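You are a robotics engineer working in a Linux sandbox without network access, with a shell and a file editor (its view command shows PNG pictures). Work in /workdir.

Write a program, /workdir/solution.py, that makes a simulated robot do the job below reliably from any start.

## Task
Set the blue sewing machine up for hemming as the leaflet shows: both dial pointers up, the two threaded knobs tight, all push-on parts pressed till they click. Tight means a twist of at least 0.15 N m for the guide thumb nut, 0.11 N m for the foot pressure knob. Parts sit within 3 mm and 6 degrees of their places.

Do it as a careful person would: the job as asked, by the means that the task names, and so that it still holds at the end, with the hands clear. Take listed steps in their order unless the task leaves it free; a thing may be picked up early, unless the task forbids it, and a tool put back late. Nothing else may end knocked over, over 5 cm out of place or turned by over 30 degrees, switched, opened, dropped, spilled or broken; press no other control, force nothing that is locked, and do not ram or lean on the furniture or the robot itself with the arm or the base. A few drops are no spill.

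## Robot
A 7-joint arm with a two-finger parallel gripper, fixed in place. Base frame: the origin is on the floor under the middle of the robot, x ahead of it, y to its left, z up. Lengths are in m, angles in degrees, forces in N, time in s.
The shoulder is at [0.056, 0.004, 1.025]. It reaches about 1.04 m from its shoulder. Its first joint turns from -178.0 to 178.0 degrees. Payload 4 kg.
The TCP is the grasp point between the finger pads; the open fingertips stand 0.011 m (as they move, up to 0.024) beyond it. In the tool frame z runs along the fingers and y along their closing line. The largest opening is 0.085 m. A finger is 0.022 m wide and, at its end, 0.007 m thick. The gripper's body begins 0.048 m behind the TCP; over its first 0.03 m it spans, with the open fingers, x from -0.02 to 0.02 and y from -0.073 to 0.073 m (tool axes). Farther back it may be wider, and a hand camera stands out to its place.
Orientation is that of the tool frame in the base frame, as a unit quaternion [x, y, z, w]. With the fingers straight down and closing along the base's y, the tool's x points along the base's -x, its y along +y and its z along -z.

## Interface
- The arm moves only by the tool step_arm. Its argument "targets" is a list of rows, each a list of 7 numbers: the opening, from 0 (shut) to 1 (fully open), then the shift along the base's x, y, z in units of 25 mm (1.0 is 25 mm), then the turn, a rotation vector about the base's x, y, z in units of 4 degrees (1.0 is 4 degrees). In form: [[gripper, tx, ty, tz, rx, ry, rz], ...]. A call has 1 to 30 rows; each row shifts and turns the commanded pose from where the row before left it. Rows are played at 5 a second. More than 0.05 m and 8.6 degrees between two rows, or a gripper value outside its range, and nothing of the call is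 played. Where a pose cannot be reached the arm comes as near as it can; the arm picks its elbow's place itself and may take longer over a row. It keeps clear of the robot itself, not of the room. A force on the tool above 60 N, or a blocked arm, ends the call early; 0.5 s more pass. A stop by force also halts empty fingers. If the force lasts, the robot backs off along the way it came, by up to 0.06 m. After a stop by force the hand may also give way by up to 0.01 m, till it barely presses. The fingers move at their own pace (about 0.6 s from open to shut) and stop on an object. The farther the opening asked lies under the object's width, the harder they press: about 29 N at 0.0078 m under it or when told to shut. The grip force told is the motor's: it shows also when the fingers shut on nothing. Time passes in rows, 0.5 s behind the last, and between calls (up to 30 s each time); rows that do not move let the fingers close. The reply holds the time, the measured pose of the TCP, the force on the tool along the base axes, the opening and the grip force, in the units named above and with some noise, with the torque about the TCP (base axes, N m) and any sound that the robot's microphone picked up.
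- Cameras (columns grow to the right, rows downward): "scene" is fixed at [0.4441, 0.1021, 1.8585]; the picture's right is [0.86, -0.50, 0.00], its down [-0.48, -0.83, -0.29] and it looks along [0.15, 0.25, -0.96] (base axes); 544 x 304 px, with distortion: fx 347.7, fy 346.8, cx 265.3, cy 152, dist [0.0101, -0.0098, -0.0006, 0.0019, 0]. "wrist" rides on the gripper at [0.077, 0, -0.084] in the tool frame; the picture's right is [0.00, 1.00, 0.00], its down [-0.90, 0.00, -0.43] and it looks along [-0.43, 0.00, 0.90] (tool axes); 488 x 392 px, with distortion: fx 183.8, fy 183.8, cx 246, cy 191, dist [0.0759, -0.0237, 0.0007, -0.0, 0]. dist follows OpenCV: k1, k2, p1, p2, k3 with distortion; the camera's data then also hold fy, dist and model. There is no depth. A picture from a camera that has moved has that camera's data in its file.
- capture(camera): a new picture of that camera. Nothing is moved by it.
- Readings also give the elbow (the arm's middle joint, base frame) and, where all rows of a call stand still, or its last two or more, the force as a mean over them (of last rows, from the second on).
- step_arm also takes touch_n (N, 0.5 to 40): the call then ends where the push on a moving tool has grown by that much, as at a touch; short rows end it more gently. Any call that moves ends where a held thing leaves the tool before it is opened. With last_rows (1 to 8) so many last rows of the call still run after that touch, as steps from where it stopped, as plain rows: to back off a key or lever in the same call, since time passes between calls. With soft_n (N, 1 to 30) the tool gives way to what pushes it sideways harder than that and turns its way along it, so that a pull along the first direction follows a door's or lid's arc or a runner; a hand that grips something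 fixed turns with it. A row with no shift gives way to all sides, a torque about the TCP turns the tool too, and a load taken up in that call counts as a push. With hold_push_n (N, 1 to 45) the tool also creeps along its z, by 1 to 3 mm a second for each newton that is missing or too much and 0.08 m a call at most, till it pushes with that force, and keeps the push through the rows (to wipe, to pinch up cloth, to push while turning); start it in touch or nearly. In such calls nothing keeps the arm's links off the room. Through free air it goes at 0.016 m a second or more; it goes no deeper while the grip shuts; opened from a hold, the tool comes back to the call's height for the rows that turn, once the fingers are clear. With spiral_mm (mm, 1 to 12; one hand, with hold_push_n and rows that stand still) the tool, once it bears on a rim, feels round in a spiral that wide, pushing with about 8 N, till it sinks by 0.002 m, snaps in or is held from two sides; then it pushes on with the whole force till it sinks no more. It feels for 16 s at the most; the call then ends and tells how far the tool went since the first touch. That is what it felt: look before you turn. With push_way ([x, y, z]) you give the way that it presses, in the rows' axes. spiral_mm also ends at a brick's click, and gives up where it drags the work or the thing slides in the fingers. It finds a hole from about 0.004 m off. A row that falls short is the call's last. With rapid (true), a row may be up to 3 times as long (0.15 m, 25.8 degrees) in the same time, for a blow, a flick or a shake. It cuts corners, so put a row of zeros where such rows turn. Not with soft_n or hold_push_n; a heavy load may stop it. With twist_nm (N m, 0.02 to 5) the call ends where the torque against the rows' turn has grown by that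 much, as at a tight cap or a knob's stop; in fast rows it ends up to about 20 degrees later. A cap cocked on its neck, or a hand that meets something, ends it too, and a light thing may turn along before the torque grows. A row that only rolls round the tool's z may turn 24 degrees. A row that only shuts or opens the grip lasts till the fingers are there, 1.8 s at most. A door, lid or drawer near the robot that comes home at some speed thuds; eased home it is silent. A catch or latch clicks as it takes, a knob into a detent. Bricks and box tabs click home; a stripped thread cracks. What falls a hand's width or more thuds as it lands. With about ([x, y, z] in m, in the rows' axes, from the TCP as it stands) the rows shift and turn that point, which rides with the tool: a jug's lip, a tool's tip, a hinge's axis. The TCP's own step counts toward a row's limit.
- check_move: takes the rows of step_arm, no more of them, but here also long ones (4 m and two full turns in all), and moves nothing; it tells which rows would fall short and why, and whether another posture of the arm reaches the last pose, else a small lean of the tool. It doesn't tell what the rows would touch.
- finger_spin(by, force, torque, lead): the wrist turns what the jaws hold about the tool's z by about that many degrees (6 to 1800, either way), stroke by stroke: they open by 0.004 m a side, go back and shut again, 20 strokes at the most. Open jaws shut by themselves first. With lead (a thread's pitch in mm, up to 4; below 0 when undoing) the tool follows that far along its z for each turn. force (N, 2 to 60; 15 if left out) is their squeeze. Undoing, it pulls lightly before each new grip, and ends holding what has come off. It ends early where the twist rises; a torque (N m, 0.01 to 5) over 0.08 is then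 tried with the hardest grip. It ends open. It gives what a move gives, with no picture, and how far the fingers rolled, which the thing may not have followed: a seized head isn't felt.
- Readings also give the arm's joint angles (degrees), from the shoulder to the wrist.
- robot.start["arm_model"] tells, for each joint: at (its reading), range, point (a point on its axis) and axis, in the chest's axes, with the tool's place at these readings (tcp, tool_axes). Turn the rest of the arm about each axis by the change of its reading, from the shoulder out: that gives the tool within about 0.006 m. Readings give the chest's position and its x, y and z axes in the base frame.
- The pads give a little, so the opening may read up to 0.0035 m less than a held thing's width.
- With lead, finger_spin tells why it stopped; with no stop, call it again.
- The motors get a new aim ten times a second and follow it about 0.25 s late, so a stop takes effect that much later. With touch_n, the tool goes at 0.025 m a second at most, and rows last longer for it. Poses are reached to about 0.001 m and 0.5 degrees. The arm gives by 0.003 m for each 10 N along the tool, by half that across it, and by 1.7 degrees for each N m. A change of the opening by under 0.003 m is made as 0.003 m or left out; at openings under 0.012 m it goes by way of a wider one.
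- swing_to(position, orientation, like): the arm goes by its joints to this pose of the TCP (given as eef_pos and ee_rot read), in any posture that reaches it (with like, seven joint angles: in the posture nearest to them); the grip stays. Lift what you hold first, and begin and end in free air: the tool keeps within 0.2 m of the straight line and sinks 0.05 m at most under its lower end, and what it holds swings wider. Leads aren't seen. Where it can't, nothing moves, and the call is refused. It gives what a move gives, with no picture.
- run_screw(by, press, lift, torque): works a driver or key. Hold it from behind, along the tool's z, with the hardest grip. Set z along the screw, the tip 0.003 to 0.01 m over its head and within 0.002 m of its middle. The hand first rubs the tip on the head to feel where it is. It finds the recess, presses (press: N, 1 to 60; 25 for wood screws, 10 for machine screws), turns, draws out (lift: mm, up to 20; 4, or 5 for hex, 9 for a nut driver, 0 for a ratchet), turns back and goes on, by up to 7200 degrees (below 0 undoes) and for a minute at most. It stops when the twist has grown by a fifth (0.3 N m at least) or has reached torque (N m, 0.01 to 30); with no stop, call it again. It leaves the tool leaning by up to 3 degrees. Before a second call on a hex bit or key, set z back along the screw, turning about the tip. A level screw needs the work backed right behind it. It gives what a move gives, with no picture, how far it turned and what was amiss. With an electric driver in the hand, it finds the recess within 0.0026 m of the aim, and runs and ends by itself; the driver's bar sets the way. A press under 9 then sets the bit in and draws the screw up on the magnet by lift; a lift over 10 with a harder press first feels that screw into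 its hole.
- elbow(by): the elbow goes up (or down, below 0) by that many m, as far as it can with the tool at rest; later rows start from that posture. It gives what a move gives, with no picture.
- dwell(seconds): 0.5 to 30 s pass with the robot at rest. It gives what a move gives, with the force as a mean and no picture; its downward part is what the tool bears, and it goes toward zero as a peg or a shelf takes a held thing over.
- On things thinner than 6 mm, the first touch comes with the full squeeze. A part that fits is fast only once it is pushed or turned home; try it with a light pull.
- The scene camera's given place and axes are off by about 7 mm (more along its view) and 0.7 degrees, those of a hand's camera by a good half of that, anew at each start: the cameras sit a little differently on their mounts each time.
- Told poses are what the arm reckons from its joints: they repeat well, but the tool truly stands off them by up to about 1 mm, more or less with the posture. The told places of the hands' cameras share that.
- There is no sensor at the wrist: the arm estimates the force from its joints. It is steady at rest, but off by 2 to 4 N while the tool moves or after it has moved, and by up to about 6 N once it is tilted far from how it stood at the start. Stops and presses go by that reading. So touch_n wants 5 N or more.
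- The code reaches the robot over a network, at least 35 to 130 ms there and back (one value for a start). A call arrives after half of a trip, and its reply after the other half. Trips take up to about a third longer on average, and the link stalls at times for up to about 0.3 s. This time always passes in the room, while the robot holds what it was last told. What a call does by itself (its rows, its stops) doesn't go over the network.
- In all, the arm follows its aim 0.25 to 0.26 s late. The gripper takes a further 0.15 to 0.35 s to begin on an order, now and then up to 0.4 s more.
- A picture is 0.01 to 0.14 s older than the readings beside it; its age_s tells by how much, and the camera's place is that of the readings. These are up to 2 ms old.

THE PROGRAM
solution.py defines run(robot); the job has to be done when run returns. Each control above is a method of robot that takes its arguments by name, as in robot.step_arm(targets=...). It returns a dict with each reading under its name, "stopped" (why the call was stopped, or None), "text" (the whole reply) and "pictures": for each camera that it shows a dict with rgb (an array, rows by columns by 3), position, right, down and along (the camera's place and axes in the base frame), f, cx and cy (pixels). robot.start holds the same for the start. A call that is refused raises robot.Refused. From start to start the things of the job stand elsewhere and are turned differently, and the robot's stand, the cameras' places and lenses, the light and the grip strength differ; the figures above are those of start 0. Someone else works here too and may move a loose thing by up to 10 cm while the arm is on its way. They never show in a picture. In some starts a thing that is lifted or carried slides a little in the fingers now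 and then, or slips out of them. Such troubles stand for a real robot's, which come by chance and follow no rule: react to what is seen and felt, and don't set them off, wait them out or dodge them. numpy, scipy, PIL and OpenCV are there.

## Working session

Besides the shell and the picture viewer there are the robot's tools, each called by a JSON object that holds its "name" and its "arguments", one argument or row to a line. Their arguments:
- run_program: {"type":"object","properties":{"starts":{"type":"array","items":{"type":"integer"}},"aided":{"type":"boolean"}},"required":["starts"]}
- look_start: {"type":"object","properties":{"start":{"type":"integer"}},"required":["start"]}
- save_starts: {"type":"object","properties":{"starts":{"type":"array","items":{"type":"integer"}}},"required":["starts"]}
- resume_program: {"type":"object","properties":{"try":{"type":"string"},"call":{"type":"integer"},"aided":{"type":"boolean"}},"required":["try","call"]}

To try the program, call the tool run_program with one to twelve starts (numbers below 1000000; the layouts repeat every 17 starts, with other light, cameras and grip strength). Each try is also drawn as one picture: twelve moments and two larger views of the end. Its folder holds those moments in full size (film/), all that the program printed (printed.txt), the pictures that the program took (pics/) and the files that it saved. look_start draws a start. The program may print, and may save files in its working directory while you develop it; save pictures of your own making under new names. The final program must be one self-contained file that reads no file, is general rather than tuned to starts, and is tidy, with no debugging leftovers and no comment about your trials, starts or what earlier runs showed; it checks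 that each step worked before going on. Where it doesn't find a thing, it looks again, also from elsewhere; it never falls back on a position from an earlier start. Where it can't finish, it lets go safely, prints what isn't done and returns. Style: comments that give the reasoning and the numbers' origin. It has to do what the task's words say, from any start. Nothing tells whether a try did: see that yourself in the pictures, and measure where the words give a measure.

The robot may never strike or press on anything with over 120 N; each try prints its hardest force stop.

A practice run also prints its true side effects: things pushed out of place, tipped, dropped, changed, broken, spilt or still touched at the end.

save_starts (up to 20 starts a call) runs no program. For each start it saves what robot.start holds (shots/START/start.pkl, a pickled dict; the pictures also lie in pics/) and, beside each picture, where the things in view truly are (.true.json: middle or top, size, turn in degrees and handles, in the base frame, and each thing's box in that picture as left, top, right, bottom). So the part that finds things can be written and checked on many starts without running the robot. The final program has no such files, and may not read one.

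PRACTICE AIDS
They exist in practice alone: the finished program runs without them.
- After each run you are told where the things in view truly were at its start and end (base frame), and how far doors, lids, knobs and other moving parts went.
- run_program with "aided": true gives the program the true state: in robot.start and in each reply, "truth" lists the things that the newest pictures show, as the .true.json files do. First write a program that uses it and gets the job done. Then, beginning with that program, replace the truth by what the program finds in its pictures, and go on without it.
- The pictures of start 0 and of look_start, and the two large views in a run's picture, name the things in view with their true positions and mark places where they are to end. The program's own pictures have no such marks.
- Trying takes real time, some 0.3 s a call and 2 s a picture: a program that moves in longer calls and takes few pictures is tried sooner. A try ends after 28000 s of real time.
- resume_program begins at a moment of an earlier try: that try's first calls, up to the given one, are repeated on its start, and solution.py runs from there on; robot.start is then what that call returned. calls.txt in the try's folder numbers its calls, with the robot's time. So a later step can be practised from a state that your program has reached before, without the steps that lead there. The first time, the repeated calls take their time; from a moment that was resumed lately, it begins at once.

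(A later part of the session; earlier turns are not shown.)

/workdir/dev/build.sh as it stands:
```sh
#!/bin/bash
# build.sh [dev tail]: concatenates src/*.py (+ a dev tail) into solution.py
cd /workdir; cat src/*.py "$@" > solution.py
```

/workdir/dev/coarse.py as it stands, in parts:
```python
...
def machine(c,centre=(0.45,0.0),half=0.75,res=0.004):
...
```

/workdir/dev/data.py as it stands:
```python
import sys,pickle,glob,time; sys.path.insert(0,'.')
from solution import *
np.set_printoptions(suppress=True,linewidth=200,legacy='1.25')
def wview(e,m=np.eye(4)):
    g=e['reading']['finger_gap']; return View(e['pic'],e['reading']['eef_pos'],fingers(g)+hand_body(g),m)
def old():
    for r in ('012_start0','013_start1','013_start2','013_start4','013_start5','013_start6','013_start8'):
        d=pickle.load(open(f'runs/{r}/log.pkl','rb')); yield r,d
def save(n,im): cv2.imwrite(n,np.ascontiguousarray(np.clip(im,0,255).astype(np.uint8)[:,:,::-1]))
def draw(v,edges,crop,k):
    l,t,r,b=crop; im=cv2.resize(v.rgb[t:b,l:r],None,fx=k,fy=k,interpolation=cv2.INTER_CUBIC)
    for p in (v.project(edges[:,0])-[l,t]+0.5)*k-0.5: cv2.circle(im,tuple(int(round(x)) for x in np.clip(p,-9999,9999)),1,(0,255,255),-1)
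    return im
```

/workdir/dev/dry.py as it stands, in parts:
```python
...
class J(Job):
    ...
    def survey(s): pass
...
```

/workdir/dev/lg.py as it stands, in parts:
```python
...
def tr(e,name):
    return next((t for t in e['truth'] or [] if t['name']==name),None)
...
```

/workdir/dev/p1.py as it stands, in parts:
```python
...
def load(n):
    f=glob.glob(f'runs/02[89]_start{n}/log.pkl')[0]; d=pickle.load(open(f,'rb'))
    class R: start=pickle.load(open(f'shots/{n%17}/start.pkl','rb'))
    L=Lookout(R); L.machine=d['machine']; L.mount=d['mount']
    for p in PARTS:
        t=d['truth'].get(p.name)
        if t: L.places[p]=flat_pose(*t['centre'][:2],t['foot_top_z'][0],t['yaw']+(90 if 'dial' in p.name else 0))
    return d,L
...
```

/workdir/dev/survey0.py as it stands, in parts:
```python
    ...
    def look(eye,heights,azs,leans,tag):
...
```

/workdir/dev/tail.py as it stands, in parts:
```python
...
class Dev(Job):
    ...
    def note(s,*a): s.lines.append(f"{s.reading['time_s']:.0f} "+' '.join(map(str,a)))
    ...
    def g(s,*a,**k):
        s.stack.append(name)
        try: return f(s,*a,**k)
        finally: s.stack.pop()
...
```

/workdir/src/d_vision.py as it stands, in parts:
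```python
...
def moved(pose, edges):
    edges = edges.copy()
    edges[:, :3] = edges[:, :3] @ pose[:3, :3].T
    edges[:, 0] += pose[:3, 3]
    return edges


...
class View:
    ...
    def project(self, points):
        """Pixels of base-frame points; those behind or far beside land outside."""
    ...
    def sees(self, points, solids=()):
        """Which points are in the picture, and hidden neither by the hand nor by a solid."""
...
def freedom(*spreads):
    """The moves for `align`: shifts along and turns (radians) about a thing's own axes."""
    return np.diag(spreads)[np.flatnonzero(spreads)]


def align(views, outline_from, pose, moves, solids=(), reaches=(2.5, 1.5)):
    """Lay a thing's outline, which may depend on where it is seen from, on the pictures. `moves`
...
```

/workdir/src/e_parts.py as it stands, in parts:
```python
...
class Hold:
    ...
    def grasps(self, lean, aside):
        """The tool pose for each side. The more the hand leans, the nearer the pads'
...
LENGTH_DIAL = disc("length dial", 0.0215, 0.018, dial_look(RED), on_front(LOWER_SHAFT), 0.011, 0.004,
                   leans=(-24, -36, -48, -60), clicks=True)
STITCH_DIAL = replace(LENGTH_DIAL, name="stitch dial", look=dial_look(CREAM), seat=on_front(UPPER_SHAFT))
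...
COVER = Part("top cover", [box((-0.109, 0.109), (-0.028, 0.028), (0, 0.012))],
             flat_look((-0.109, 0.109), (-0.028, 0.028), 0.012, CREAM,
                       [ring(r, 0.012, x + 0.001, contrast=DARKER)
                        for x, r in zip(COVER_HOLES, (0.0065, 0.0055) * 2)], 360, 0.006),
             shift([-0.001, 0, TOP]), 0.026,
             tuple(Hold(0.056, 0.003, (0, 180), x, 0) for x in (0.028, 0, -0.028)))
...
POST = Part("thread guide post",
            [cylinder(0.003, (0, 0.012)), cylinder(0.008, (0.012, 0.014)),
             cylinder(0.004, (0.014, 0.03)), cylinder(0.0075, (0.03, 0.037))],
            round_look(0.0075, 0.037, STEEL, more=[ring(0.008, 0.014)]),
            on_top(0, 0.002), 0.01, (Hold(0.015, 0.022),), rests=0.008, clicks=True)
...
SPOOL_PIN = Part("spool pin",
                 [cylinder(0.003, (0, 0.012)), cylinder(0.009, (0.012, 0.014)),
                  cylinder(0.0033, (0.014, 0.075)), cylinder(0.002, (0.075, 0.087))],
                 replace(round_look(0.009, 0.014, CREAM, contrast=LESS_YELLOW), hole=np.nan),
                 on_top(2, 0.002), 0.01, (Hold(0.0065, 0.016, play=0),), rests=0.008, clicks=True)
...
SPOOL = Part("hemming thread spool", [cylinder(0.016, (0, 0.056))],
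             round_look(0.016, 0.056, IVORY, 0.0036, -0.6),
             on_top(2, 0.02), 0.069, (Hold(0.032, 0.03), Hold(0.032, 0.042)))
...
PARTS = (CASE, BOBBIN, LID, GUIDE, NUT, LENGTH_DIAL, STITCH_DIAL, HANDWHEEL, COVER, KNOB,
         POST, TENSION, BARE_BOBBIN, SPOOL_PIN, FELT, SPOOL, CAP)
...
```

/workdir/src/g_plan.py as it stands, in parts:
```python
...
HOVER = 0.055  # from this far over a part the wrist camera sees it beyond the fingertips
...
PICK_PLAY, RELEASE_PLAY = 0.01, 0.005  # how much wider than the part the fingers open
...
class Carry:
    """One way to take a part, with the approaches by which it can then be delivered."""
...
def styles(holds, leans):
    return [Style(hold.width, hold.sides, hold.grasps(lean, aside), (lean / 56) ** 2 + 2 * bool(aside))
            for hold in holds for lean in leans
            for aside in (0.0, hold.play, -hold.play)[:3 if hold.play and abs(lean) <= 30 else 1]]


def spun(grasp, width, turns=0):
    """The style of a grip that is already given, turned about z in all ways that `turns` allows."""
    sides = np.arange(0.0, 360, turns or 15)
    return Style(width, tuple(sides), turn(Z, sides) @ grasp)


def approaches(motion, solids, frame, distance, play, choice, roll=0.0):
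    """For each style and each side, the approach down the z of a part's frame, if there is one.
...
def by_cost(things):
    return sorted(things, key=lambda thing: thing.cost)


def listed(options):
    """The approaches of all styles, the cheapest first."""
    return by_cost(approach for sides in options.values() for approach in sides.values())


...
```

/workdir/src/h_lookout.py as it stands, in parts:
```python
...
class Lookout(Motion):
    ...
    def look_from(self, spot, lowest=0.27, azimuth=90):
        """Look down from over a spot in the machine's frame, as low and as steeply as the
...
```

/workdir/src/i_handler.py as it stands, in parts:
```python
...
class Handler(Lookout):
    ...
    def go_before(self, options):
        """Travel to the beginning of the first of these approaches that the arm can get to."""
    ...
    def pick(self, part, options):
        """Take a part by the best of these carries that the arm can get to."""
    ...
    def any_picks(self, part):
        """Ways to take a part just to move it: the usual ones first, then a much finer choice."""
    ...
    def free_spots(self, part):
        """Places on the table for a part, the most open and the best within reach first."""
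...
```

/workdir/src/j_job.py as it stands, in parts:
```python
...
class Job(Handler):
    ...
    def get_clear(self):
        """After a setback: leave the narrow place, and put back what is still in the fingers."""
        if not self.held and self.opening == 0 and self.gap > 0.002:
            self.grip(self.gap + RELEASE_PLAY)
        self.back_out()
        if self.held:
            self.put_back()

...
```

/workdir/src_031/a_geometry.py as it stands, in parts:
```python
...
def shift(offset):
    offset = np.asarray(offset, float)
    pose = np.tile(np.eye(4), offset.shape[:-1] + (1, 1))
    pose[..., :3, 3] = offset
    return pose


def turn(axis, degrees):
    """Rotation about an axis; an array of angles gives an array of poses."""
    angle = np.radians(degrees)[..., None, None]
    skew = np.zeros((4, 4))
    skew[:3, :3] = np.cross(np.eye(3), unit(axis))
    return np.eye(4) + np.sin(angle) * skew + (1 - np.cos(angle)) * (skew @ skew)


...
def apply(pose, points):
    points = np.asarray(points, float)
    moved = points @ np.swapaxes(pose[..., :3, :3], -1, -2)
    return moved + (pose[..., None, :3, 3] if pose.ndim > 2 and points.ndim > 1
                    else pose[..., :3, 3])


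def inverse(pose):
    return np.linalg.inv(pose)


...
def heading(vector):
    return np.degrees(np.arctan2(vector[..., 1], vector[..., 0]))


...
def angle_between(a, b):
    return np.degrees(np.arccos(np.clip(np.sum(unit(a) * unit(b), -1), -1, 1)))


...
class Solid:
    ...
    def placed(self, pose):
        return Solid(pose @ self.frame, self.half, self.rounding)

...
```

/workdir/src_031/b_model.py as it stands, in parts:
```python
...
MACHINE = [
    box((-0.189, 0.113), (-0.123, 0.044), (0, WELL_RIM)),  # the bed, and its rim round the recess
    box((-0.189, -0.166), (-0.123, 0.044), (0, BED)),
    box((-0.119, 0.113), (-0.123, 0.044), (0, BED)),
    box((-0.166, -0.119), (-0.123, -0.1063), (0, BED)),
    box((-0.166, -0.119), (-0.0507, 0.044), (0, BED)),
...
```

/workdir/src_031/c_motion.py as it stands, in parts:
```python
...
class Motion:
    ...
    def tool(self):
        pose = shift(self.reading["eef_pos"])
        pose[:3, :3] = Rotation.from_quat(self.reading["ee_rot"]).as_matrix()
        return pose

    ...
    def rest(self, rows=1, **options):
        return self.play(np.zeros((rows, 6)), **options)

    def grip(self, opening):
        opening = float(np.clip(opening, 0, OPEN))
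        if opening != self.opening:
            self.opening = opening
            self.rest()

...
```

View /workdir/v/a.png

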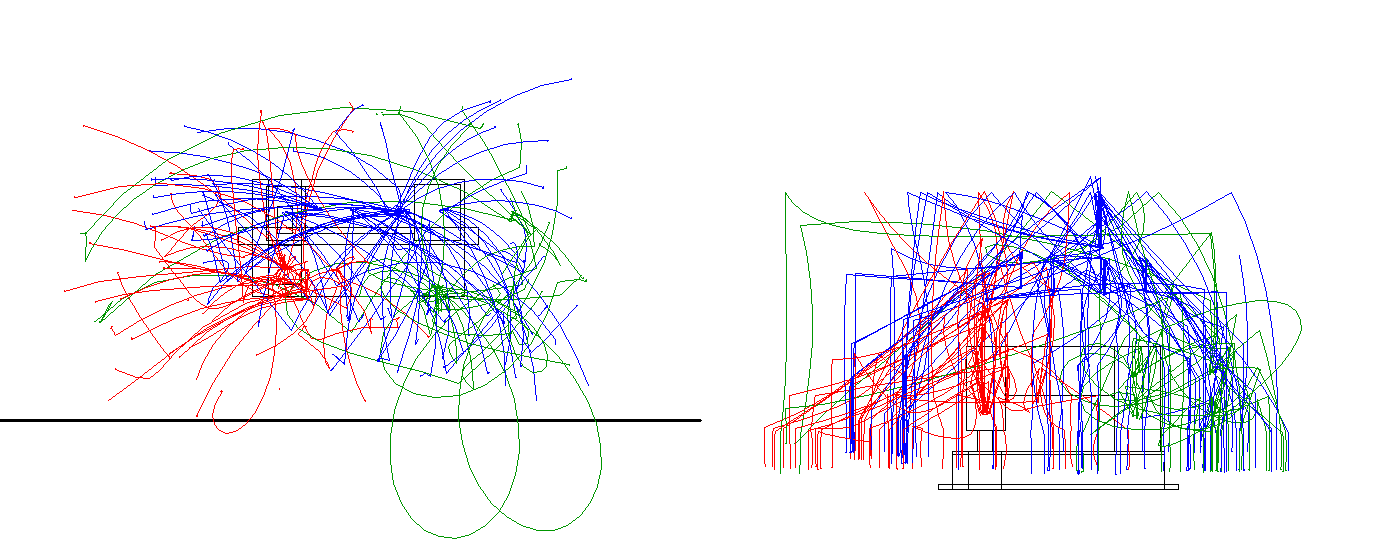

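```bash
cd /workdir
cat > dev/drops.py <<'E'

class Drops(Dev):
    def run(s):
        s.survey(); rng=np.random.default_rng(int(abs(s.machine[0,3])*1e5)); order=list(rng.permutation([p for p in PARTS if p is not COVER]))
        for p in order:
            s.part=p
            try:
                s.get_clear()
                if p not in s.places: continue
                solids=s.solids(but=p); picks=approaches(s,solids,s.places[p],HOVER,PICK_PLAY,styles(p.holds[:1],(36,24,-36,-48)))
                if not picks: picks=s.any_picks(p)
                cs=by_cost(Carry(st.width,st.grasps[k],a,[a]) for st in picks for k,a in picks[st].items())
                if not cs: continue
                s.pick(p,cs); g=s.carry.grasp; mode=rng.choice(['table','table','table','bed','top']); want=rng.choice([90,140,140]) if mode=='table' else rng.choice([0,0,60,90])
                if p in(POST,SPOOL_PIN,SPOOL): want=min(want,60)
                spots={'table':[x+rng.uniform(.04,.1)*Z for x in s.free_spots(p)[:4]],'bed':[apply(s.machine,[rng.uniform(-.02,.09),rng.uniform(-.11,-.08),rng.uniform(.09,.13)])],'top':[apply(s.machine,[rng.uniform(-.13,.09),rng.uniform(-.02,.01),rng.uniform(.25,.28)])]}[mode]
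                opts=[]
                for tilt in range(want,-1,-10):
                    for spot in spots:
                        for sg in (1,-1): opts+=listed(approaches(s,s.solids(),shift(spot),0.02,0.01,[spun(turn(g[:3,1],sg*float(tilt))@g,s.carry.width)]))
                        if opts: break
                    if opts: break
                a=s.go_before(by_cost(opts)); at=s.tool[:3,3]; s.held=None; s.load=[]; s.grip(s.carry.width+0.015); s.rest(8)
                s.note('DROP',p.name,mode,tilt,(apply(inverse(s.machine),at)*1e3).round())
                s.stack.append('fallen'); spot=apply(inverse(s.machine),at)[:2]
                for k,off in enumerate(((0,-.06),(-.07,.05),(.07,.05))):
                    s.look_from(np.clip(spot+off,(-.42,-.24),(.28,.13)),lowest=0.27 if mode!='top' else 0.39)
                    t=next((t for t in s.log[-1]['truth'] or [] if t['name']==p.name),None)
                    if t and t['centre'][2]>0.7:
                        s.places[p]=shift(np.array(t['centre'])-p.height/2*Z); c=apply(inverse(s.machine),t['centre'])[:2]
                        if np.linalg.norm(c-spot)>0.08: spot=c
                s.stack.pop()
            except Trouble as t: s.note('TROUBLE',p.name,t)
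def run(robot):
    d=Drops(robot)
    try: d.run()
    except Exception as e: print(d.part and d.part.name,traceback.format_exc()[-500:])
    finally: pickle.dump(dict(log=d.log,calls=d.calls,lines=d.lines,machine=d.machine,mount=d.mount,table=d.table,start={k:v for k,v in robot.start.items() if k!='pictures'}),open('log.pkl','wb'))
E
cp -r src src_032; dev/build.sh dev/tail.py dev/drops.py; python3 -c "import solution"
```

```text
(no output)
```

{"name": "run_program", "arguments": {
  "starts": [17,18,20,22,23,26],
  "aided": true
}}

```text
start 17: the program ran to its end; ended at 1010 s after 461 calls; force stops 0; side effects: none; picture: runs/033_start17/film.png
truly, at the start (base frame, m): bobbin case middle [0.5, 0.193, 0.747], turned -52.0 degrees; wound bobbin middle [0.316, 0.232, 0.746], turned -114.0 degrees; hem guide middle [0.282, 0.324, 0.748], turned -43.0 degrees; top cover middle [0.442, 0.152, 0.746], turned -45.0 degrees; spool felt middle [0.361, 0.395, 0.754], turned -45.0 degrees; hemming thread spool middle [0.757, 0.159, 0.768], turned -158.0 degrees; bare steel bobbin middle [0.621, 0.072, 0.746], turned 153.0 degrees; bobbin cover middle [0.314, 0.442, 0.758], turned -45.0 degrees; guide thumb nut middle [0.614, 0.414, 0.745], turned -27.0 degrees; stitch dial middle [0.649, 0.008, 0.749], turned -11.0 degrees; length dial middle [0.703, 0.099, 0.749], turned -109.0 degrees; small handwheel middle [0.825, 0.207, 0.751], turned 77.0 degrees; foot pressure knob middle [0.366, 0.284, 0.749], turned -101.0 degrees; thread guide post middle [0.356, 0.491, 0.766], turned -45.0 degrees; tension wheel middle [0.35, 0.156, 0.747], turned 55.0 degrees; spool pin middle [0.406, 0.442, 0.791], turned -45.0 degrees
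truly, at the end (base frame, m): bobbin case middle [0.564, 0.011, 0.753], turned 153.0 degrees; wound bobbin middle [0.569, 0.035, 0.746], turned 176.0 degrees; hem guide middle [0.23, 0.347, 0.759], turned 48.0 degrees; top cover middle [0.442, 0.152, 0.746], turned -45.0 degrees; spool felt middle [0.552, -0.018, 0.742], turned 59.0 degrees; hemming thread spool middle [0.148, 0.454, 0.756], turned -135.0 degrees; bare steel bobbin middle [0.621, 0.072, 0.746], turned 153.0 degrees; bobbin cover middle [0.539, 0.542, 0.746], turned -51.0 degrees; guide thumb nut middle [0.561, 0.497, 0.745], turned -23.0 degrees; stitch dial middle [0.683, -0.017, 0.762], turned 151.0 degrees; length dial middle [0.417, 0.62, 0.749], turned -12.0 degrees; small handwheel middle [0.588, 0.309, 0.961], turned 111.0 degrees; foot pressure knob middle [0.586, 0.098, 0.753], turned 169.0 degrees; thread guide post middle [0.695, 0.173, 0.752], turned 150.0 degrees; tension wheel middle [0.587, 0.2, 0.802], turned 169.0 degrees; spool pin middle [0.211, 0.287, 0.743], turned -6.0 degrees

start 18: the program ran to its end; ended at 1052 s after 523 calls; force stops 0; side effects: hm tension on the floor; picture: runs/033_start18/film.png
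truly, at the start (base frame, m): bobbin case middle [0.272, 0.641, 0.747], turned -111.0 degrees; wound bobbin middle [0.116, 0.405, 0.746], turned -151.0 degrees; hem guide middle [0.061, 0.329, 0.748], turned 165.0 degrees; top cover middle [0.288, 0.307, 0.746], turned -3.0 degrees; spool felt middle [0.12, 0.492, 0.754], turned -12.0 degrees; hemming thread spool middle [0.551, 0.577, 0.768], turned -22.0 degrees; bare steel bobbin middle [0.683, 0.282, 0.746], turned 56.0 degrees; bobbin cover middle [0.056, 0.506, 0.758], turned -12.0 degrees; guide thumb nut middle [0.454, 0.36, 0.745], turned -141.0 degrees; stitch dial middle [0.581, 0.459, 0.749], turned 73.0 degrees; length dial middle [0.675, 0.444, 0.749], turned 116.0 degrees; small handwheel middle [0.583, 0.664, 0.751], turned -126.0 degrees; foot pressure knob middle [0.356, 0.376, 0.749], turned 166.0 degrees; thread guide post middle [0.064, 0.57, 0.766], turned -12.0 degrees; tension wheel middle [0.538, 0.385, 0.747], turned 67.0 degrees; spool pin middle [0.132, 0.556, 0.791], turned -12.0 degrees
truly, at the end (base frame, m): bobbin case middle [-0.042, 0.43, 0.747], turned -130.0 degrees; wound bobbin middle [0.12, 0.395, 0.746], turned -168.0 degrees; hem guide middle [0.518, 0.343, 0.76], turned -175.0 degrees; top cover middle [0.288, 0.307, 0.746], turned -3.0 degrees; spool felt middle [0.12, 0.492, 0.754], turned -11.0 degrees; hemming thread spool middle [0.34, 0.323, 0.768], turned 180.0 degrees; bobbin cover middle [0.0, 0.642, 0.746], turned -59.0 degrees; guide thumb nut middle [0.461, 0.423, 0.8], turned -72.0 degrees; stitch dial middle [0.443, 0.464, 0.804], turned 42.0 degrees; length dial middle [0.016, 0.445, 0.762], turned -76.0 degrees; small handwheel middle [0.081, 0.307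, 0.751], turned 11.0 degrees; foot pressure knob middle [0.2, 0.357, 0.752], turned 129.0 degrees; spool pin middle [0.473, 0.665, 0.746], turned 148.0 degrees; spool cap middle [0.504, 0.328, 0.747], turned -158.0 degrees

start 20: the program ran to its end; ended at 905 s after 511 calls; force stops 0; side effects: hm tension on the floor; picture: runs/033_start20/film.png
truly, at the start (base frame, m): bobbin case middle [0.31, 0.59, 0.747], turned 103.0 degrees; wound bobbin middle [0.671, 0.384, 0.746], turned -95.0 degrees; hem guide middle [0.247, 0.33, 0.748], turned -177.0 degrees; top cover middle [0.442, 0.152, 0.746], turned -45.0 degrees; spool felt middle [0.396, 0.41, 0.754], turned -25.0 degrees; hemming thread spool middle [0.576, 0.067, 0.768], turned -87.0 degrees; bare steel bobbin middle [0.584, 0.001, 0.746], turned 144.0 degrees; bobbin cover middle [0.336, 0.438, 0.758], turned -25.0 degrees; guide thumb nut middle [0.402, 0.103, 0.745], turned -134.0 degrees; stitch dial middle [0.85, 0.134, 0.749], turned 105.0 degrees; length dial middle [0.693, 0.025, 0.749], turned -65.0 degrees; small handwheel middle [0.803, 0.308, 0.751], turned 106.0 degrees; foot pressure knob middle [0.375, 0.288, 0.749], turned -31.0 degrees; thread guide post middle [0.359, 0.499, 0.766], turned -25.0 degrees; tension wheel middle [0.735, 0.071, 0.747], turned -157.0 degrees; spool pin middle [0.423, 0.469, 0.791], turned -25.0 degrees
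truly, at the end (base frame, m): bobbin case middle [0.151, 0.435, 0.747], turned -169.0 degrees; wound bobbin middle [0.574, 0.075, 0.746], turned -154.0 degrees; hem guide middle [0.668, 0.073, 0.758], turned -73.0 degrees; top cover middle [0.441, 0.151, 0.746], turned -45.0 degrees; spool felt middle [0.604, -0.022, 0.742], turned -80.0 degrees; hemming thread spool middle [0.332, 0.368, 0.756], turned -53.0 degrees; bare steel bobbin middle [0.693, 0.115, 0.746], turned -153.0 degrees; bobbin cover middle [0.297, 0.404, 0.75], turned -107.0 degrees; guide thumb nut middle [0.613, -0.105, 0.745], turned 16.0 degrees; stitch dial middle [0.538, 0.128, 0.749], turned -134.0 degrees; length dial middle [0.699, 0.014, 0.749], turned -60.0 degrees; small handwheel middle [0.668, 0.052, 0.751], turned -37.0 degrees; foot pressure knob middle [0.297, 0.377, 0.749], turned 116.0 degrees; thread guide post middle [0.584, 0.18, 0.803], turned 55.0 degrees; spool pin middle [0.457, 0.235, 0.746], turned 19.0 degrees; spool cap middle [0.578, 0.256, 0.806], turned -20.0 degrees

start 22: the program ran to its end; ended at 1015 s after 507 calls; force stops 2, the hardest at 68 N; side effects: hm spool on the floor; picture: runs/033_start22/film.png
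truly, at the start (base frame, m): bobbin case middle [0.613, -0.312, 0.747], turned -133.0 degrees; wound bobbin middle [0.784, -0.088, 0.746], turned -81.0 degrees; hem guide middle [0.563, 0.046, 0.748], turned -35.0 degrees; top cover middle [0.386, -0.063, 0.746], turned -122.0 degrees; spool felt middle [0.636, -0.134, 0.754], turned -154.0 degrees; hemming thread spool middle [0.394, -0.602, 0.768], turned 170.0 degrees; bare steel bobbin middle [0.229, -0.232, 0.746], turned 50.0 degrees; bobbin cover middle [0.696, -0.105, 0.758], turned -154.0 degrees; guide thumb nut middle [0.606, -0.233, 0.745], turned 53.0 degrees; stitch dial middle [0.575, -0.37, 0.749], turned 71.0 degrees; length dial middle [0.154, -0.316, 0.749], turned -87.0 degrees; small handwheel middle [0.237, -0.457, 0.751], turned -140.0 degrees; foot pressure knob middle [0.498, -0.438, 0.749], turned 65.0 degrees; thread guide post middle [0.729, -0.161, 0.766], turned -154.0 degrees; tension wheel middle [0.257, -0.356, 0.747], turned 153.0 degrees; spool pin middle [0.666, -0.192, 0.791], turned -154.0 degrees
truly, at the end (base frame, m): bobbin case middle [0.458, -0.273, 0.961], turned 28.0 degrees; wound bobbin middle [0.602, 0.024, 0.746], turned -36.0 degrees; hem guide middle [0.248, -0.2, 0.748], turned 137.0 degrees; top cover middle [0.386, -0.063, 0.746], turned -122.0 degrees; spool felt middle [0.396, -0.346, 0.954], turned -19.0 degrees; bare steel bobbin middle [0.576, 0.065, 0.746], turned -1.0 degrees; bobbin cover middle [0.701, 0.009, 0.746], turned 10.0 degrees; guide thumb nut middle [0.606, -0.233, 0.745], turned 53.0 degrees; length dial middle [0.154, -0.316, 0.749], turned -85.0 degrees; small handwheel middle [0.627, -0.295, 0.751], turned 129.0 degrees; foot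 pressure knob middle [0.567, -0.065, 0.749], turned -87.0 degrees; thread guide post middle [0.295, -0.266, 0.748], turned 94.0 degrees; tension wheel middle [0.568, 0.109, 0.747], turned -101.0 degrees; spool pin middle [0.597, 0.219, 0.746], turned -18.0 degrees; spool cap middle [0.389, -0.334, 0.959], turned 175.0 degrees; leaflet middle [0.773, -0.477, 1.043], turned -135.0 degrees

start 23: the program ran to its end; ended at 1088 s after 575 calls; force stops 0; side effects: hm press on the floor; picture: runs/033_start23/film.png
truly, at the start (base frame, m): bobbin case middle [0.274, 0.448, 0.747], turned 118.0 degrees; wound bobbin middle [0.681, 0.261, 0.746], turned -21.0 degrees; hem guide middle [0.431, 0.646, 0.748], turned 38.0 degrees; top cover middle [0.31, 0.237, 0.746], turned 80.0 degrees; spool felt middle [0.495, 0.468, 0.754], turned -108.0 degrees; hemming thread spool middle [0.69, 0.042, 0.768], turned 95.0 degrees; bare steel bobbin middle [0.587, 0.006, 0.746], turned -147.0 degrees; bobbin cover middle [0.515, 0.531, 0.758], turned -108.0 degrees; guide thumb nut middle [0.639, 0.342, 0.745], turned 153.0 degrees; stitch dial middle [0.486, 0.014, 0.749], turned 146.0 degrees; length dial middle [0.352, 0.029, 0.749], turned -136.0 degrees; small handwheel middle [0.437, -0.071, 0.751], turned -43.0 degrees; foot pressure knob middle [0.339, -0.036, 0.749], turned 170.0 degrees; thread guide post middle [0.578, 0.516, 0.766], turned -108.0 degrees; tension wheel middle [0.389, 0.148, 0.747], turned 107.0 degrees; spool pin middle [0.557, 0.449, 0.791], turned -108.0 degrees
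truly, at the end (base frame, m): bobbin case middle [0.25, 0.497, 0.747], turned 11.0 degrees; wound bobbin middle [0.443, 0.159, 0.801], turned -151.0 degrees; hem guide middle [0.272, 0.158, 0.747], turned 166.0 degrees; top cover middle [0.302, 0.238, 0.746], turned 74.0 degrees; spool felt middle [0.438, 0.19, 0.797], turned -94.0 degrees; hemming thread spool middle [0.539, -0.087, 0.768], turned -29.0 degrees; bare steel bobbin middle [0.604, 0.051, 0.746], turned -54.0 degrees; bobbin cover middle [0.528, 0.318, 0.953], turned -173.0 degrees; guide thumb nut middle [0.625, -0.053, 0.751], turned 0.0 degrees; stitch dial middle [0.5, -0.056, 0.762], turned 1.0 degrees; length dial middle [0.346, 0.399, 0.762], turned -122.0 degrees; small handwheel middle [0.314, 0.557, 0.767], turned -107.0 degrees; thread guide post middle [0.682, 0.073, 0.748], turned 152.0 degrees; tension wheel middle [0.323, 0.515, 0.752], turned -105.0 degrees; spool pin middle [0.407, 0.551, 0.746], turned -125.0 degrees; spool cap middle [0.622, 0.042, 0.748], turned -56.0 degrees

start 26: the program ran to its end; ended at 919 s after 441 calls; force stops 0; side effects: hm case on the floor; hm post on the floor; hm pin on the floor; hm length on the floor; hm wheel on the floor; picture: runs/033_start26/film.png
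truly, at the start (base frame, m): bobbin case middle [0.741, 0.134, 0.747], turned 91.0 degrees; wound bobbin middle [0.467, 0.485, 0.746], turned -142.0 degrees; hem guide middle [0.396, 0.387, 0.748], turned -65.0 degrees; top cover middle [0.426, 0.208, 0.746], turned -94.0 degrees; spool felt middle [0.547, 0.424, 0.754], turned -96.0 degrees; hemming thread spool middle [0.412, 0.045, 0.768], turned 12.0 degrees; bare steel bobbin middle [0.669, -0.02, 0.746], turned 42.0 degrees; bobbin cover middle [0.554, 0.49, 0.758], turned -96.0 degrees; guide thumb nut middle [0.35, 0.487, 0.745], turned 101.0 degrees; stitch dial middle [0.333, 0.225, 0.749], turned -5.0 degrees; length dial middle [0.398, -0.049, 0.749], turned 168.0 degrees; small handwheel middle [0.592, -0.029, 0.751], turned 11.0 degrees; foot pressure knob middle [0.336, -0.022, 0.749], turned 171.0 degrees; thread guide post middle [0.619, 0.487, 0.766], turned -96.0 degrees; tension wheel middle [0.465, -0.111, 0.747], turned -144.0 degrees; spool pin middle [0.611, 0.418, 0.791], turned -96.0 degrees
truly, at the end (base frame, m): bobbin case middle [0.242, 0.066, 0.016], turned -134.0 degrees; hem guide middle [0.382, 0.297, 0.748], turned -89.0 degrees; top cover middle [0.426, 0.208, 0.746], turned -94.0 degrees; spool felt middle [0.537, 0.446, 0.751], turned -105.0 degrees; hemming thread spool middle [0.399, 0.047, 0.768], turned 59.0 degrees; bare steel bobbin middle [0.656, -0.134, 0.746], turned 81.0 degrees; bobbin cover middle [0.5, 0.087, 0.801], turned 18.0 degrees; guide thumb nut middle [0.317, 0.521, 0.745], turned 138.0 degrees; stitch dial middle [0.334, 0.16, 0.749], turned -4.0 degrees; small handwheel middle [0.171, 0.665, 0.011], turned 65.0 degrees; foot pressure knob middle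 [0.428, -0.026, 0.752], turned 57.0 degrees; tension wheel middle [0.369, 0.647, 0.752], turned 85.0 degrees; spool cap middle [0.565, 0.142, 0.958], turned 26.0 degrees; pin rack middle [0.575, 0.457, 0.749], turned -97.0 degrees
```

```bash
cd /workdir && export OMP_NUM_THREADS=1 OPENBLAS_NUM_THREADS=1 && cat > dev/d1.py <<'E'
from lg import *
T={}
for f in sorted(glob.glob('runs/033_start*/log.pkl')):
    d=pickle.load(open(f,'rb')); n=f.split('start')[1][:-8]; Mi=inverse(d['machine'])
    for l in d['lines']:
        m=re.match(r'(\d+) DROP (.*) (table|bed|top) (\d+) \[(.*)\]',l)
        if not m: continue
        at=np.array(m[5].split(),float); es=[e for e in d['log'] if e['part']==m[2] and 'fallen' in e['tag'] and tr(e,m[2])]
        o='?'
        if es:
            t=tr(es[-1],m[2]); c=apply(Mi,t['centre'])*1e3; mv=np.linalg.norm(np.array(tr(es[0],m[2])['centre'])-t['centre'])*1e3
            o=f"t{t['tilt']} z{c[2]:.0f} d{np.linalg.norm((c-at)[:2]):.0f}"+(f" mv{mv:.0f}" if mv>2 else '')
        T.setdefault(m[2],[]).append(f"{n}:{m[3][:3]}{m[4]}>{o}")
for k,v in T.items(): print(k[-9:],' | '.join(v))
E
python3 dev/d1.py
cat > dev/d2.py <<'E'
from lg import *
T=[]
for f in sorted(glob.glob('runs/033_start*/log.pkl')):
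    d=pickle.load(open(f,'rb')); n=f.split('start')[1][:-8]
    for p in PARTS:
        es=[(i,e) for i,e in enumerate(d['log']) if e['part']==p.name and 'fallen' in e['tag'] and tr(e,p.name) and tr(e,p.name)['centre'][2]>.7]
        if not es: continue
        def q(x):
            v=wview(x[1],d['mount']); c=np.array(tr(x[1],p.name)['centre']); return -v.sees(c[None])[0]*1.0+np.linalg.norm(v.eye-c)
        i,e=min(es,key=q); t=tr(e,p.name)
        if t['tilt']<30: continue
        v=wview(e,d['mount']); c=v.project(np.array([t['centre']]))[0].astype(int); h=24 if p.radius<.02 and p.height<.04 else 40
        l,u=np.clip(c[0]-h,0,488-2*h),np.clip(c[1]-h,0,392-2*h); im=cv2.resize(v.rgb[u:u+2*h,l:l+2*h],(160,160),interpolation=cv2.INTER_CUBIC)
        cv2.putText(im,f"{n}/{i} {p.name[-7:]} {t['tilt']}",(2,12),0,0.42,(0,255,255),1); T.append((PARTS.index(p),t['tilt'],im))
T=[t[2] for t in sorted(T,key=lambda t:t[:2])]
while len(T)%9: T.append(T[0]*0)
save('v/a.png',np.vstack([np.hstack(T[k:k+9]) for k in range(0,len(T),9)]))
E
python3 dev/d2.py
```

```text
handwheel 17:top0>t8 z221 d25 | 18:tab110>? | 20:top90>t180 z11 d192 | 22:top0>t0 z11 d109 | 23:tab90>t90 z28 d16 | 26:tab110>?
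spool cap 17:top0>? | 18:tab110>? | 20:bed90>t132 z66 d117 | 22:top60>? | 23:tab90>t175 z8 d121 | 26:top90>t24 z218 d15
ead spool 17:tab60>t90 z16 d8 | 18:bed60>t91 z28 d88 | 20:top60>t90 z16 d190 | 22:bed60>t90 z-724 d290 | 23:tab60>t180 z28 d49
bin cover 17:tab110>? | 18:tab90>t0 z6 d64 | 20:tab110>t159 z10 d145 | 22:tab110>? | 23:top60>t169 z213 d110 | 26:bed90>t0 z61 d62
sure knob 17:tab110>? | 18:tab90>t90 z12 d206 | 20:tab110>? | 22:tab110>? | 23:top0>t90 z-727 d1214
hem guide 17:tab90>t90 z19 d36 | 18:tab110>t18 z20 d160 | 20:top0>t174 z18 d148 | 22:bed0>t0 z8 d111 | 23:bed0>t179 z7 d120 | 26:tab110>?
nd bobbin 17:tab110>? | 20:tab90>t0 z6 d123 | 22:tab110>? | 23:bed0>t0 z61 d8 | 26:top60>t90 z10 d1549
spool pin 17:top0>t90 z3 d331 | 18:top60>t95 z6 d142 | 20:bed60>t95 z6 d61 | 22:tab60>t95 z6 d79 | 23:tab60>t95 z6 d74 | 26:bed60>t83 z13 d114
pool felt 17:tab110>? | 20:tab90>t0 z2 d42 | 22:top0>t25 z214 d3 | 23:bed0>t0 z57 d3
uide post 17:tab60>t89 z12 d176 | 18:bed0>t90 z8 d64 | 20:bed0>t90 z63 d22 | 22:bed0>t90 z8 d76 | 23:tab60>t90 z8 d95 | 26:tab60>t180 z-722 d1080
bbin case 17:tab110>? | 18:tab110>? | 20:tab90>t180 z7 d10 | 22:top90>t90 z221 d75 | 23:tab110>? | 26:bed0>t90 z-724 d260
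ngth dial 17:tab110>? | 18:tab110>? | 23:tab110>? | 26:top90>t0 z-731 d1186
ion wheel 17:bed0>t180 z62 d10 | 18:tab110>? | 22:tab110>? | 23:tab90>t90 z12 d33 | 26:tab110>?
itch dial 17:tab110>? | 18:bed0>t0 z64 d16 | 20:bed90>t0 z9 d58 | 22:top0>t90 z22 d538 | 23:tab90>t90 z22 d19
el bobbin 18:bed60>t90 z10 d77 | 20:bed0>t0 z6 d102 | 22:tab90>t180 z6 d72 | 23:tab90>t180 z6 d77 | 26:tab110>?
thumb nut 18:bed0>t180 z60 d12 | 20:tab110>? | 23:tab90>? | 26:tab90>?Traceback (most recent call last):
  File "/workdir/dev/d2.py", line 10, in <module>
    i,e=min(es,key=q); t=tr(e,p.name)
        ~~~^^^^^^^^^^
  File "/workdir/dev/d2.py", line 9, in q
    v=wview(x[1],d['mount']); c=np.array(tr(x[1],p.name)['centre']); return -v.sees(c[None])[0]*1.0+np.linalg.norm(v.eye-c)
                                                                            ^^^^^^^^^^^^^^^^^^^
TypeError: The numpy boolean negative, the `-` operator, is not supported, use the `~` operator or the logical_not function instead.
```

View /workdir/v/a.png

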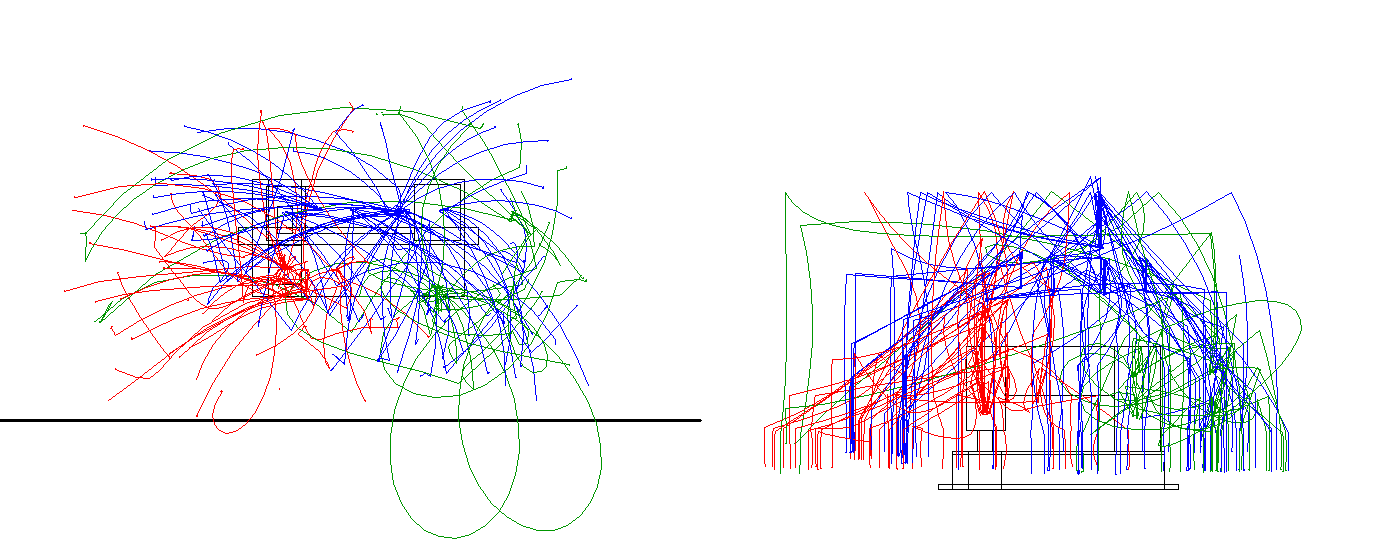

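```bash
cd /workdir && export OMP_NUM_THREADS=1 OPENBLAS_NUM_THREADS=1 && cat > dev/d2.py <<'E'
from lg import *
T=[]
for f in sorted(glob.glob('runs/033_start*/log.pkl')):
    d=pickle.load(open(f,'rb')); n=f.split('start')[1][:-8]; V={}
    print(n,[l[:70] for l in d['lines'] if 'TROUBLE' in l][:5], sum('fallen' in e['tag'] for e in d['log']))
    for p in PARTS:
        es=[(i,e) for i,e in enumerate(d['log']) if 'fallen' in e['tag'] and tr(e,p.name) and tr(e,p.name)['centre'][2]>.7 and tr(e,p.name)['tilt']>30]
        if not es: continue
        def q(x):
            if x[0] not in V: V[x[0]]=wview(x[1],d['mount'])
            v=V[x[0]]; c=np.array(tr(x[1],p.name)['centre']); return -1.0*v.sees(c[None],[s.placed(d['machine']) for s in MACHINE])[0]+np.linalg.norm(v.eye-c)
        i,e=min(es,key=q); t=tr(e,p.name)
        v=V[i]; c=v.project(np.array([t['centre']]))[0].astype(int); h=22 if p.radius<.02 and p.height<.04 else 38
        l,u=np.clip(c[0]-h,0,488-2*h),np.clip(c[1]-h,0,392-2*h); im=cv2.resize(v.rgb[u:u+2*h,l:l+2*h],(150,150),interpolation=cv2.INTER_CUBIC)
        cv2.putText(im,f"{n}/{i} {p.name[-7:]} {t['tilt']}",(2,12),0,0.42,(0,255,255),1); T.append((PARTS.index(p),t['tilt'],im))
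T=[t[2] for t in sorted(T,key=lambda t:t[:2])]
while len(T)%10: T.append(T[0]*0)
save('v/a.png',np.vstack([np.hstack(T[k:k+10]) for k in range(0,len(T),10)]))
E
python3 dev/d2.py
```

```text
17 ['461 TROUBLE bare steel bobbin the fingers met something above it', '919 TROUBLE guide thumb nut it was not where it had been seen'] 21
18 ['487 TROUBLE spool felt the hand fell short of its pose', '751 TROUBLE wound bobbin it has shifted'] 27
20 ['576 TROUBLE tension wheel it was not where it had been seen', '638 TROUBLE length dial it has shifted'] 36
22 ['215 TROUBLE length dial the arm met something on its way', '592 TROUBLE guide thumb nut the hand met something on its way'] 30
23 [] 39
26 ['298 TROUBLE foot pressure knob it slipped out of the fingers', '373 TROUBLE hemming thread spool it was not where it had been seen', '640 TROUBLE stitch dial it slipped out of the fingers', '792 TROUBLE spool felt it slipped out of the fingers'] 21
```

View /workdir/v/a.png

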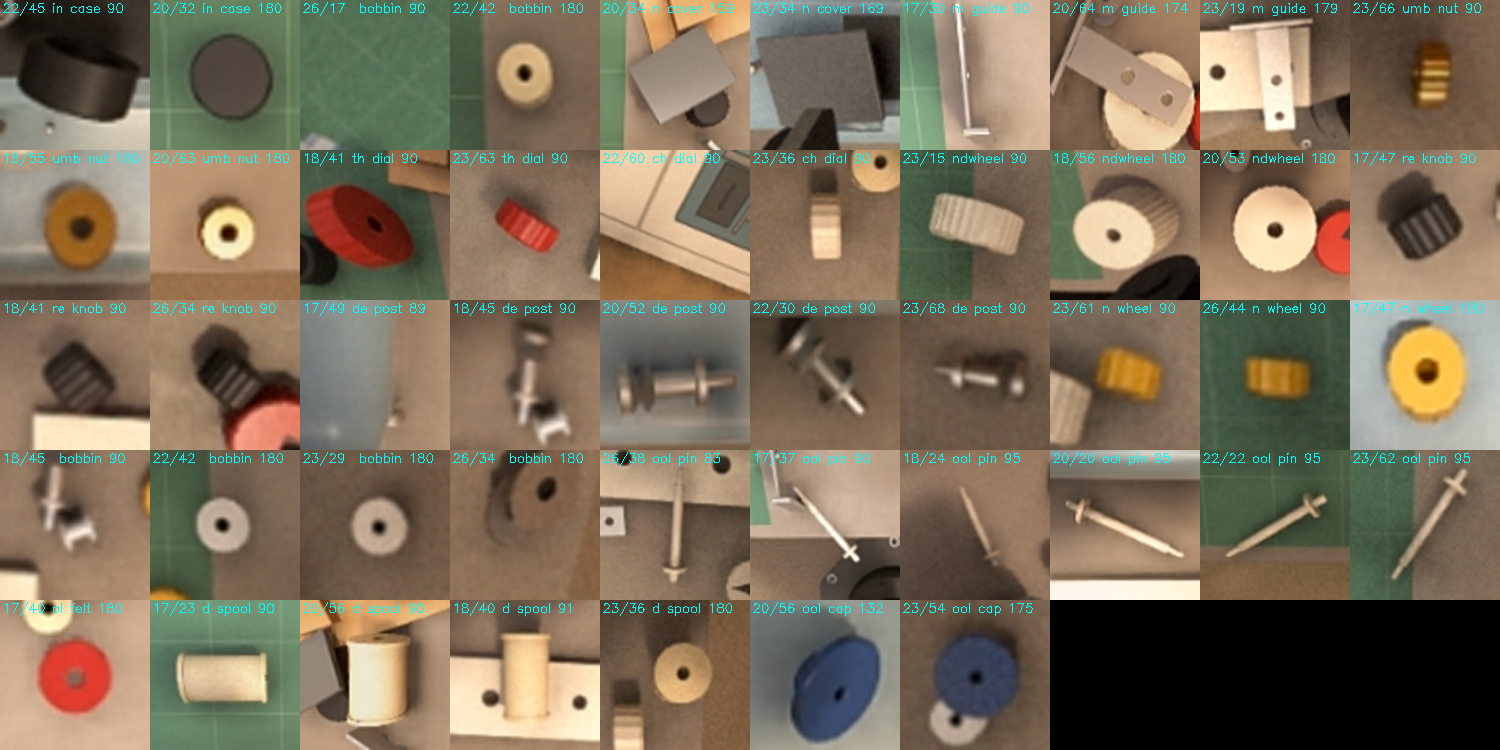

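```bash
cd /workdir && export OMP_NUM_THREADS=1 OPENBLAS_NUM_THREADS=1 && cat > dev/di.py <<'E'
# di.py run : pointer angles of the seated dials from all later pictures; in-hand turn
from lg import *
T=[]
for f in sorted(glob.glob(f'runs/{sys.argv[1]}_start*/log.pkl')):
    d=pickle.load(open(f,'rb')); n=f.split('start')[1][:-8]; M=d['machine']; s=n
    for p in (LENGTH_DIAL,STITCH_DIAL):
        P=M@p.seat; r=[]
        for e in d['log']:
            if p.name in e['fitted']:
                eye=np.array(e['pic']['position'])
                if angle_between(eye-P[:3,3],P[:3,2])<68 and np.linalg.norm(eye-P[:3,3])<.3:
                    v=wview(e,d['mount'])
                    if v.sees(moved(P,p.look.edges)[:,0]).mean()<.8: continue
                    Q,sh=align([v],lambda eye:p.look.edges,P,freedom(.002,.002,0,0,0,0.15),(),(3,2,1.5,1.5)); r.append(f"{heading((inverse(P)@Q)[:3,0]):+.1f}({sh:.1f})")
                    if len(r)==1:
                        c=v.project(apply(Q,[[0,0,.018]]))[0].astype(int); l,u=np.clip(c-45,0,[398,302]); T.append(cv2.resize(draw(v,moved(P,p.look.edges),(l,u,l+90,u+90),3),(200,200)))
        s+=f" | {p.name[:3]} "+' '.join(r[:3])
    print(s)
while len(T)%6: T.append(T[0]*0)
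save('v/a.png',np.vstack([np.hstack(T[k:k+6]) for k in range(0,len(T),6)]))
E
python3 dev/di.py 032
```

```text
18 | len -1.4(0.8) -4.3(0.6) | sti +1.2(0.7)
19 | len +0.8(0.7) | sti -1.1(0.7) +0.8(0.5)
20 | len +1.8(0.7) +2.2(0.6) +1.5(0.6) | sti -2.2(0.6)
21 | len -1.0(0.7) +1.8(0.7) -0.4(0.6) | sti -0.6(0.7)
23 | len -0.3(0.6) | sti -5.2(0.7)
24 | len -0.6(0.7) -2.0(0.7) +1.0(0.7) | sti +1.1(0.7)
25 | len +1.0(0.7) +5.3(0.6) | sti -0.3(0.7)
28 | len -1.7(0.7) -2.1(0.6) -1.0(0.5) | sti +1.2(0.6)
29 | len +0.8(0.7) | sti -1.0(0.7)
31 | len +1.6(0.7) -0.2(0.6) -0.1(0.7) | sti -1.1(0.7)
32 | len -1.3(0.7) | sti +0.6(0.7)
33 | len +0.5(0.7) -0.1(0.5) +3.3(0.6) | sti +1.3(0.7)
```

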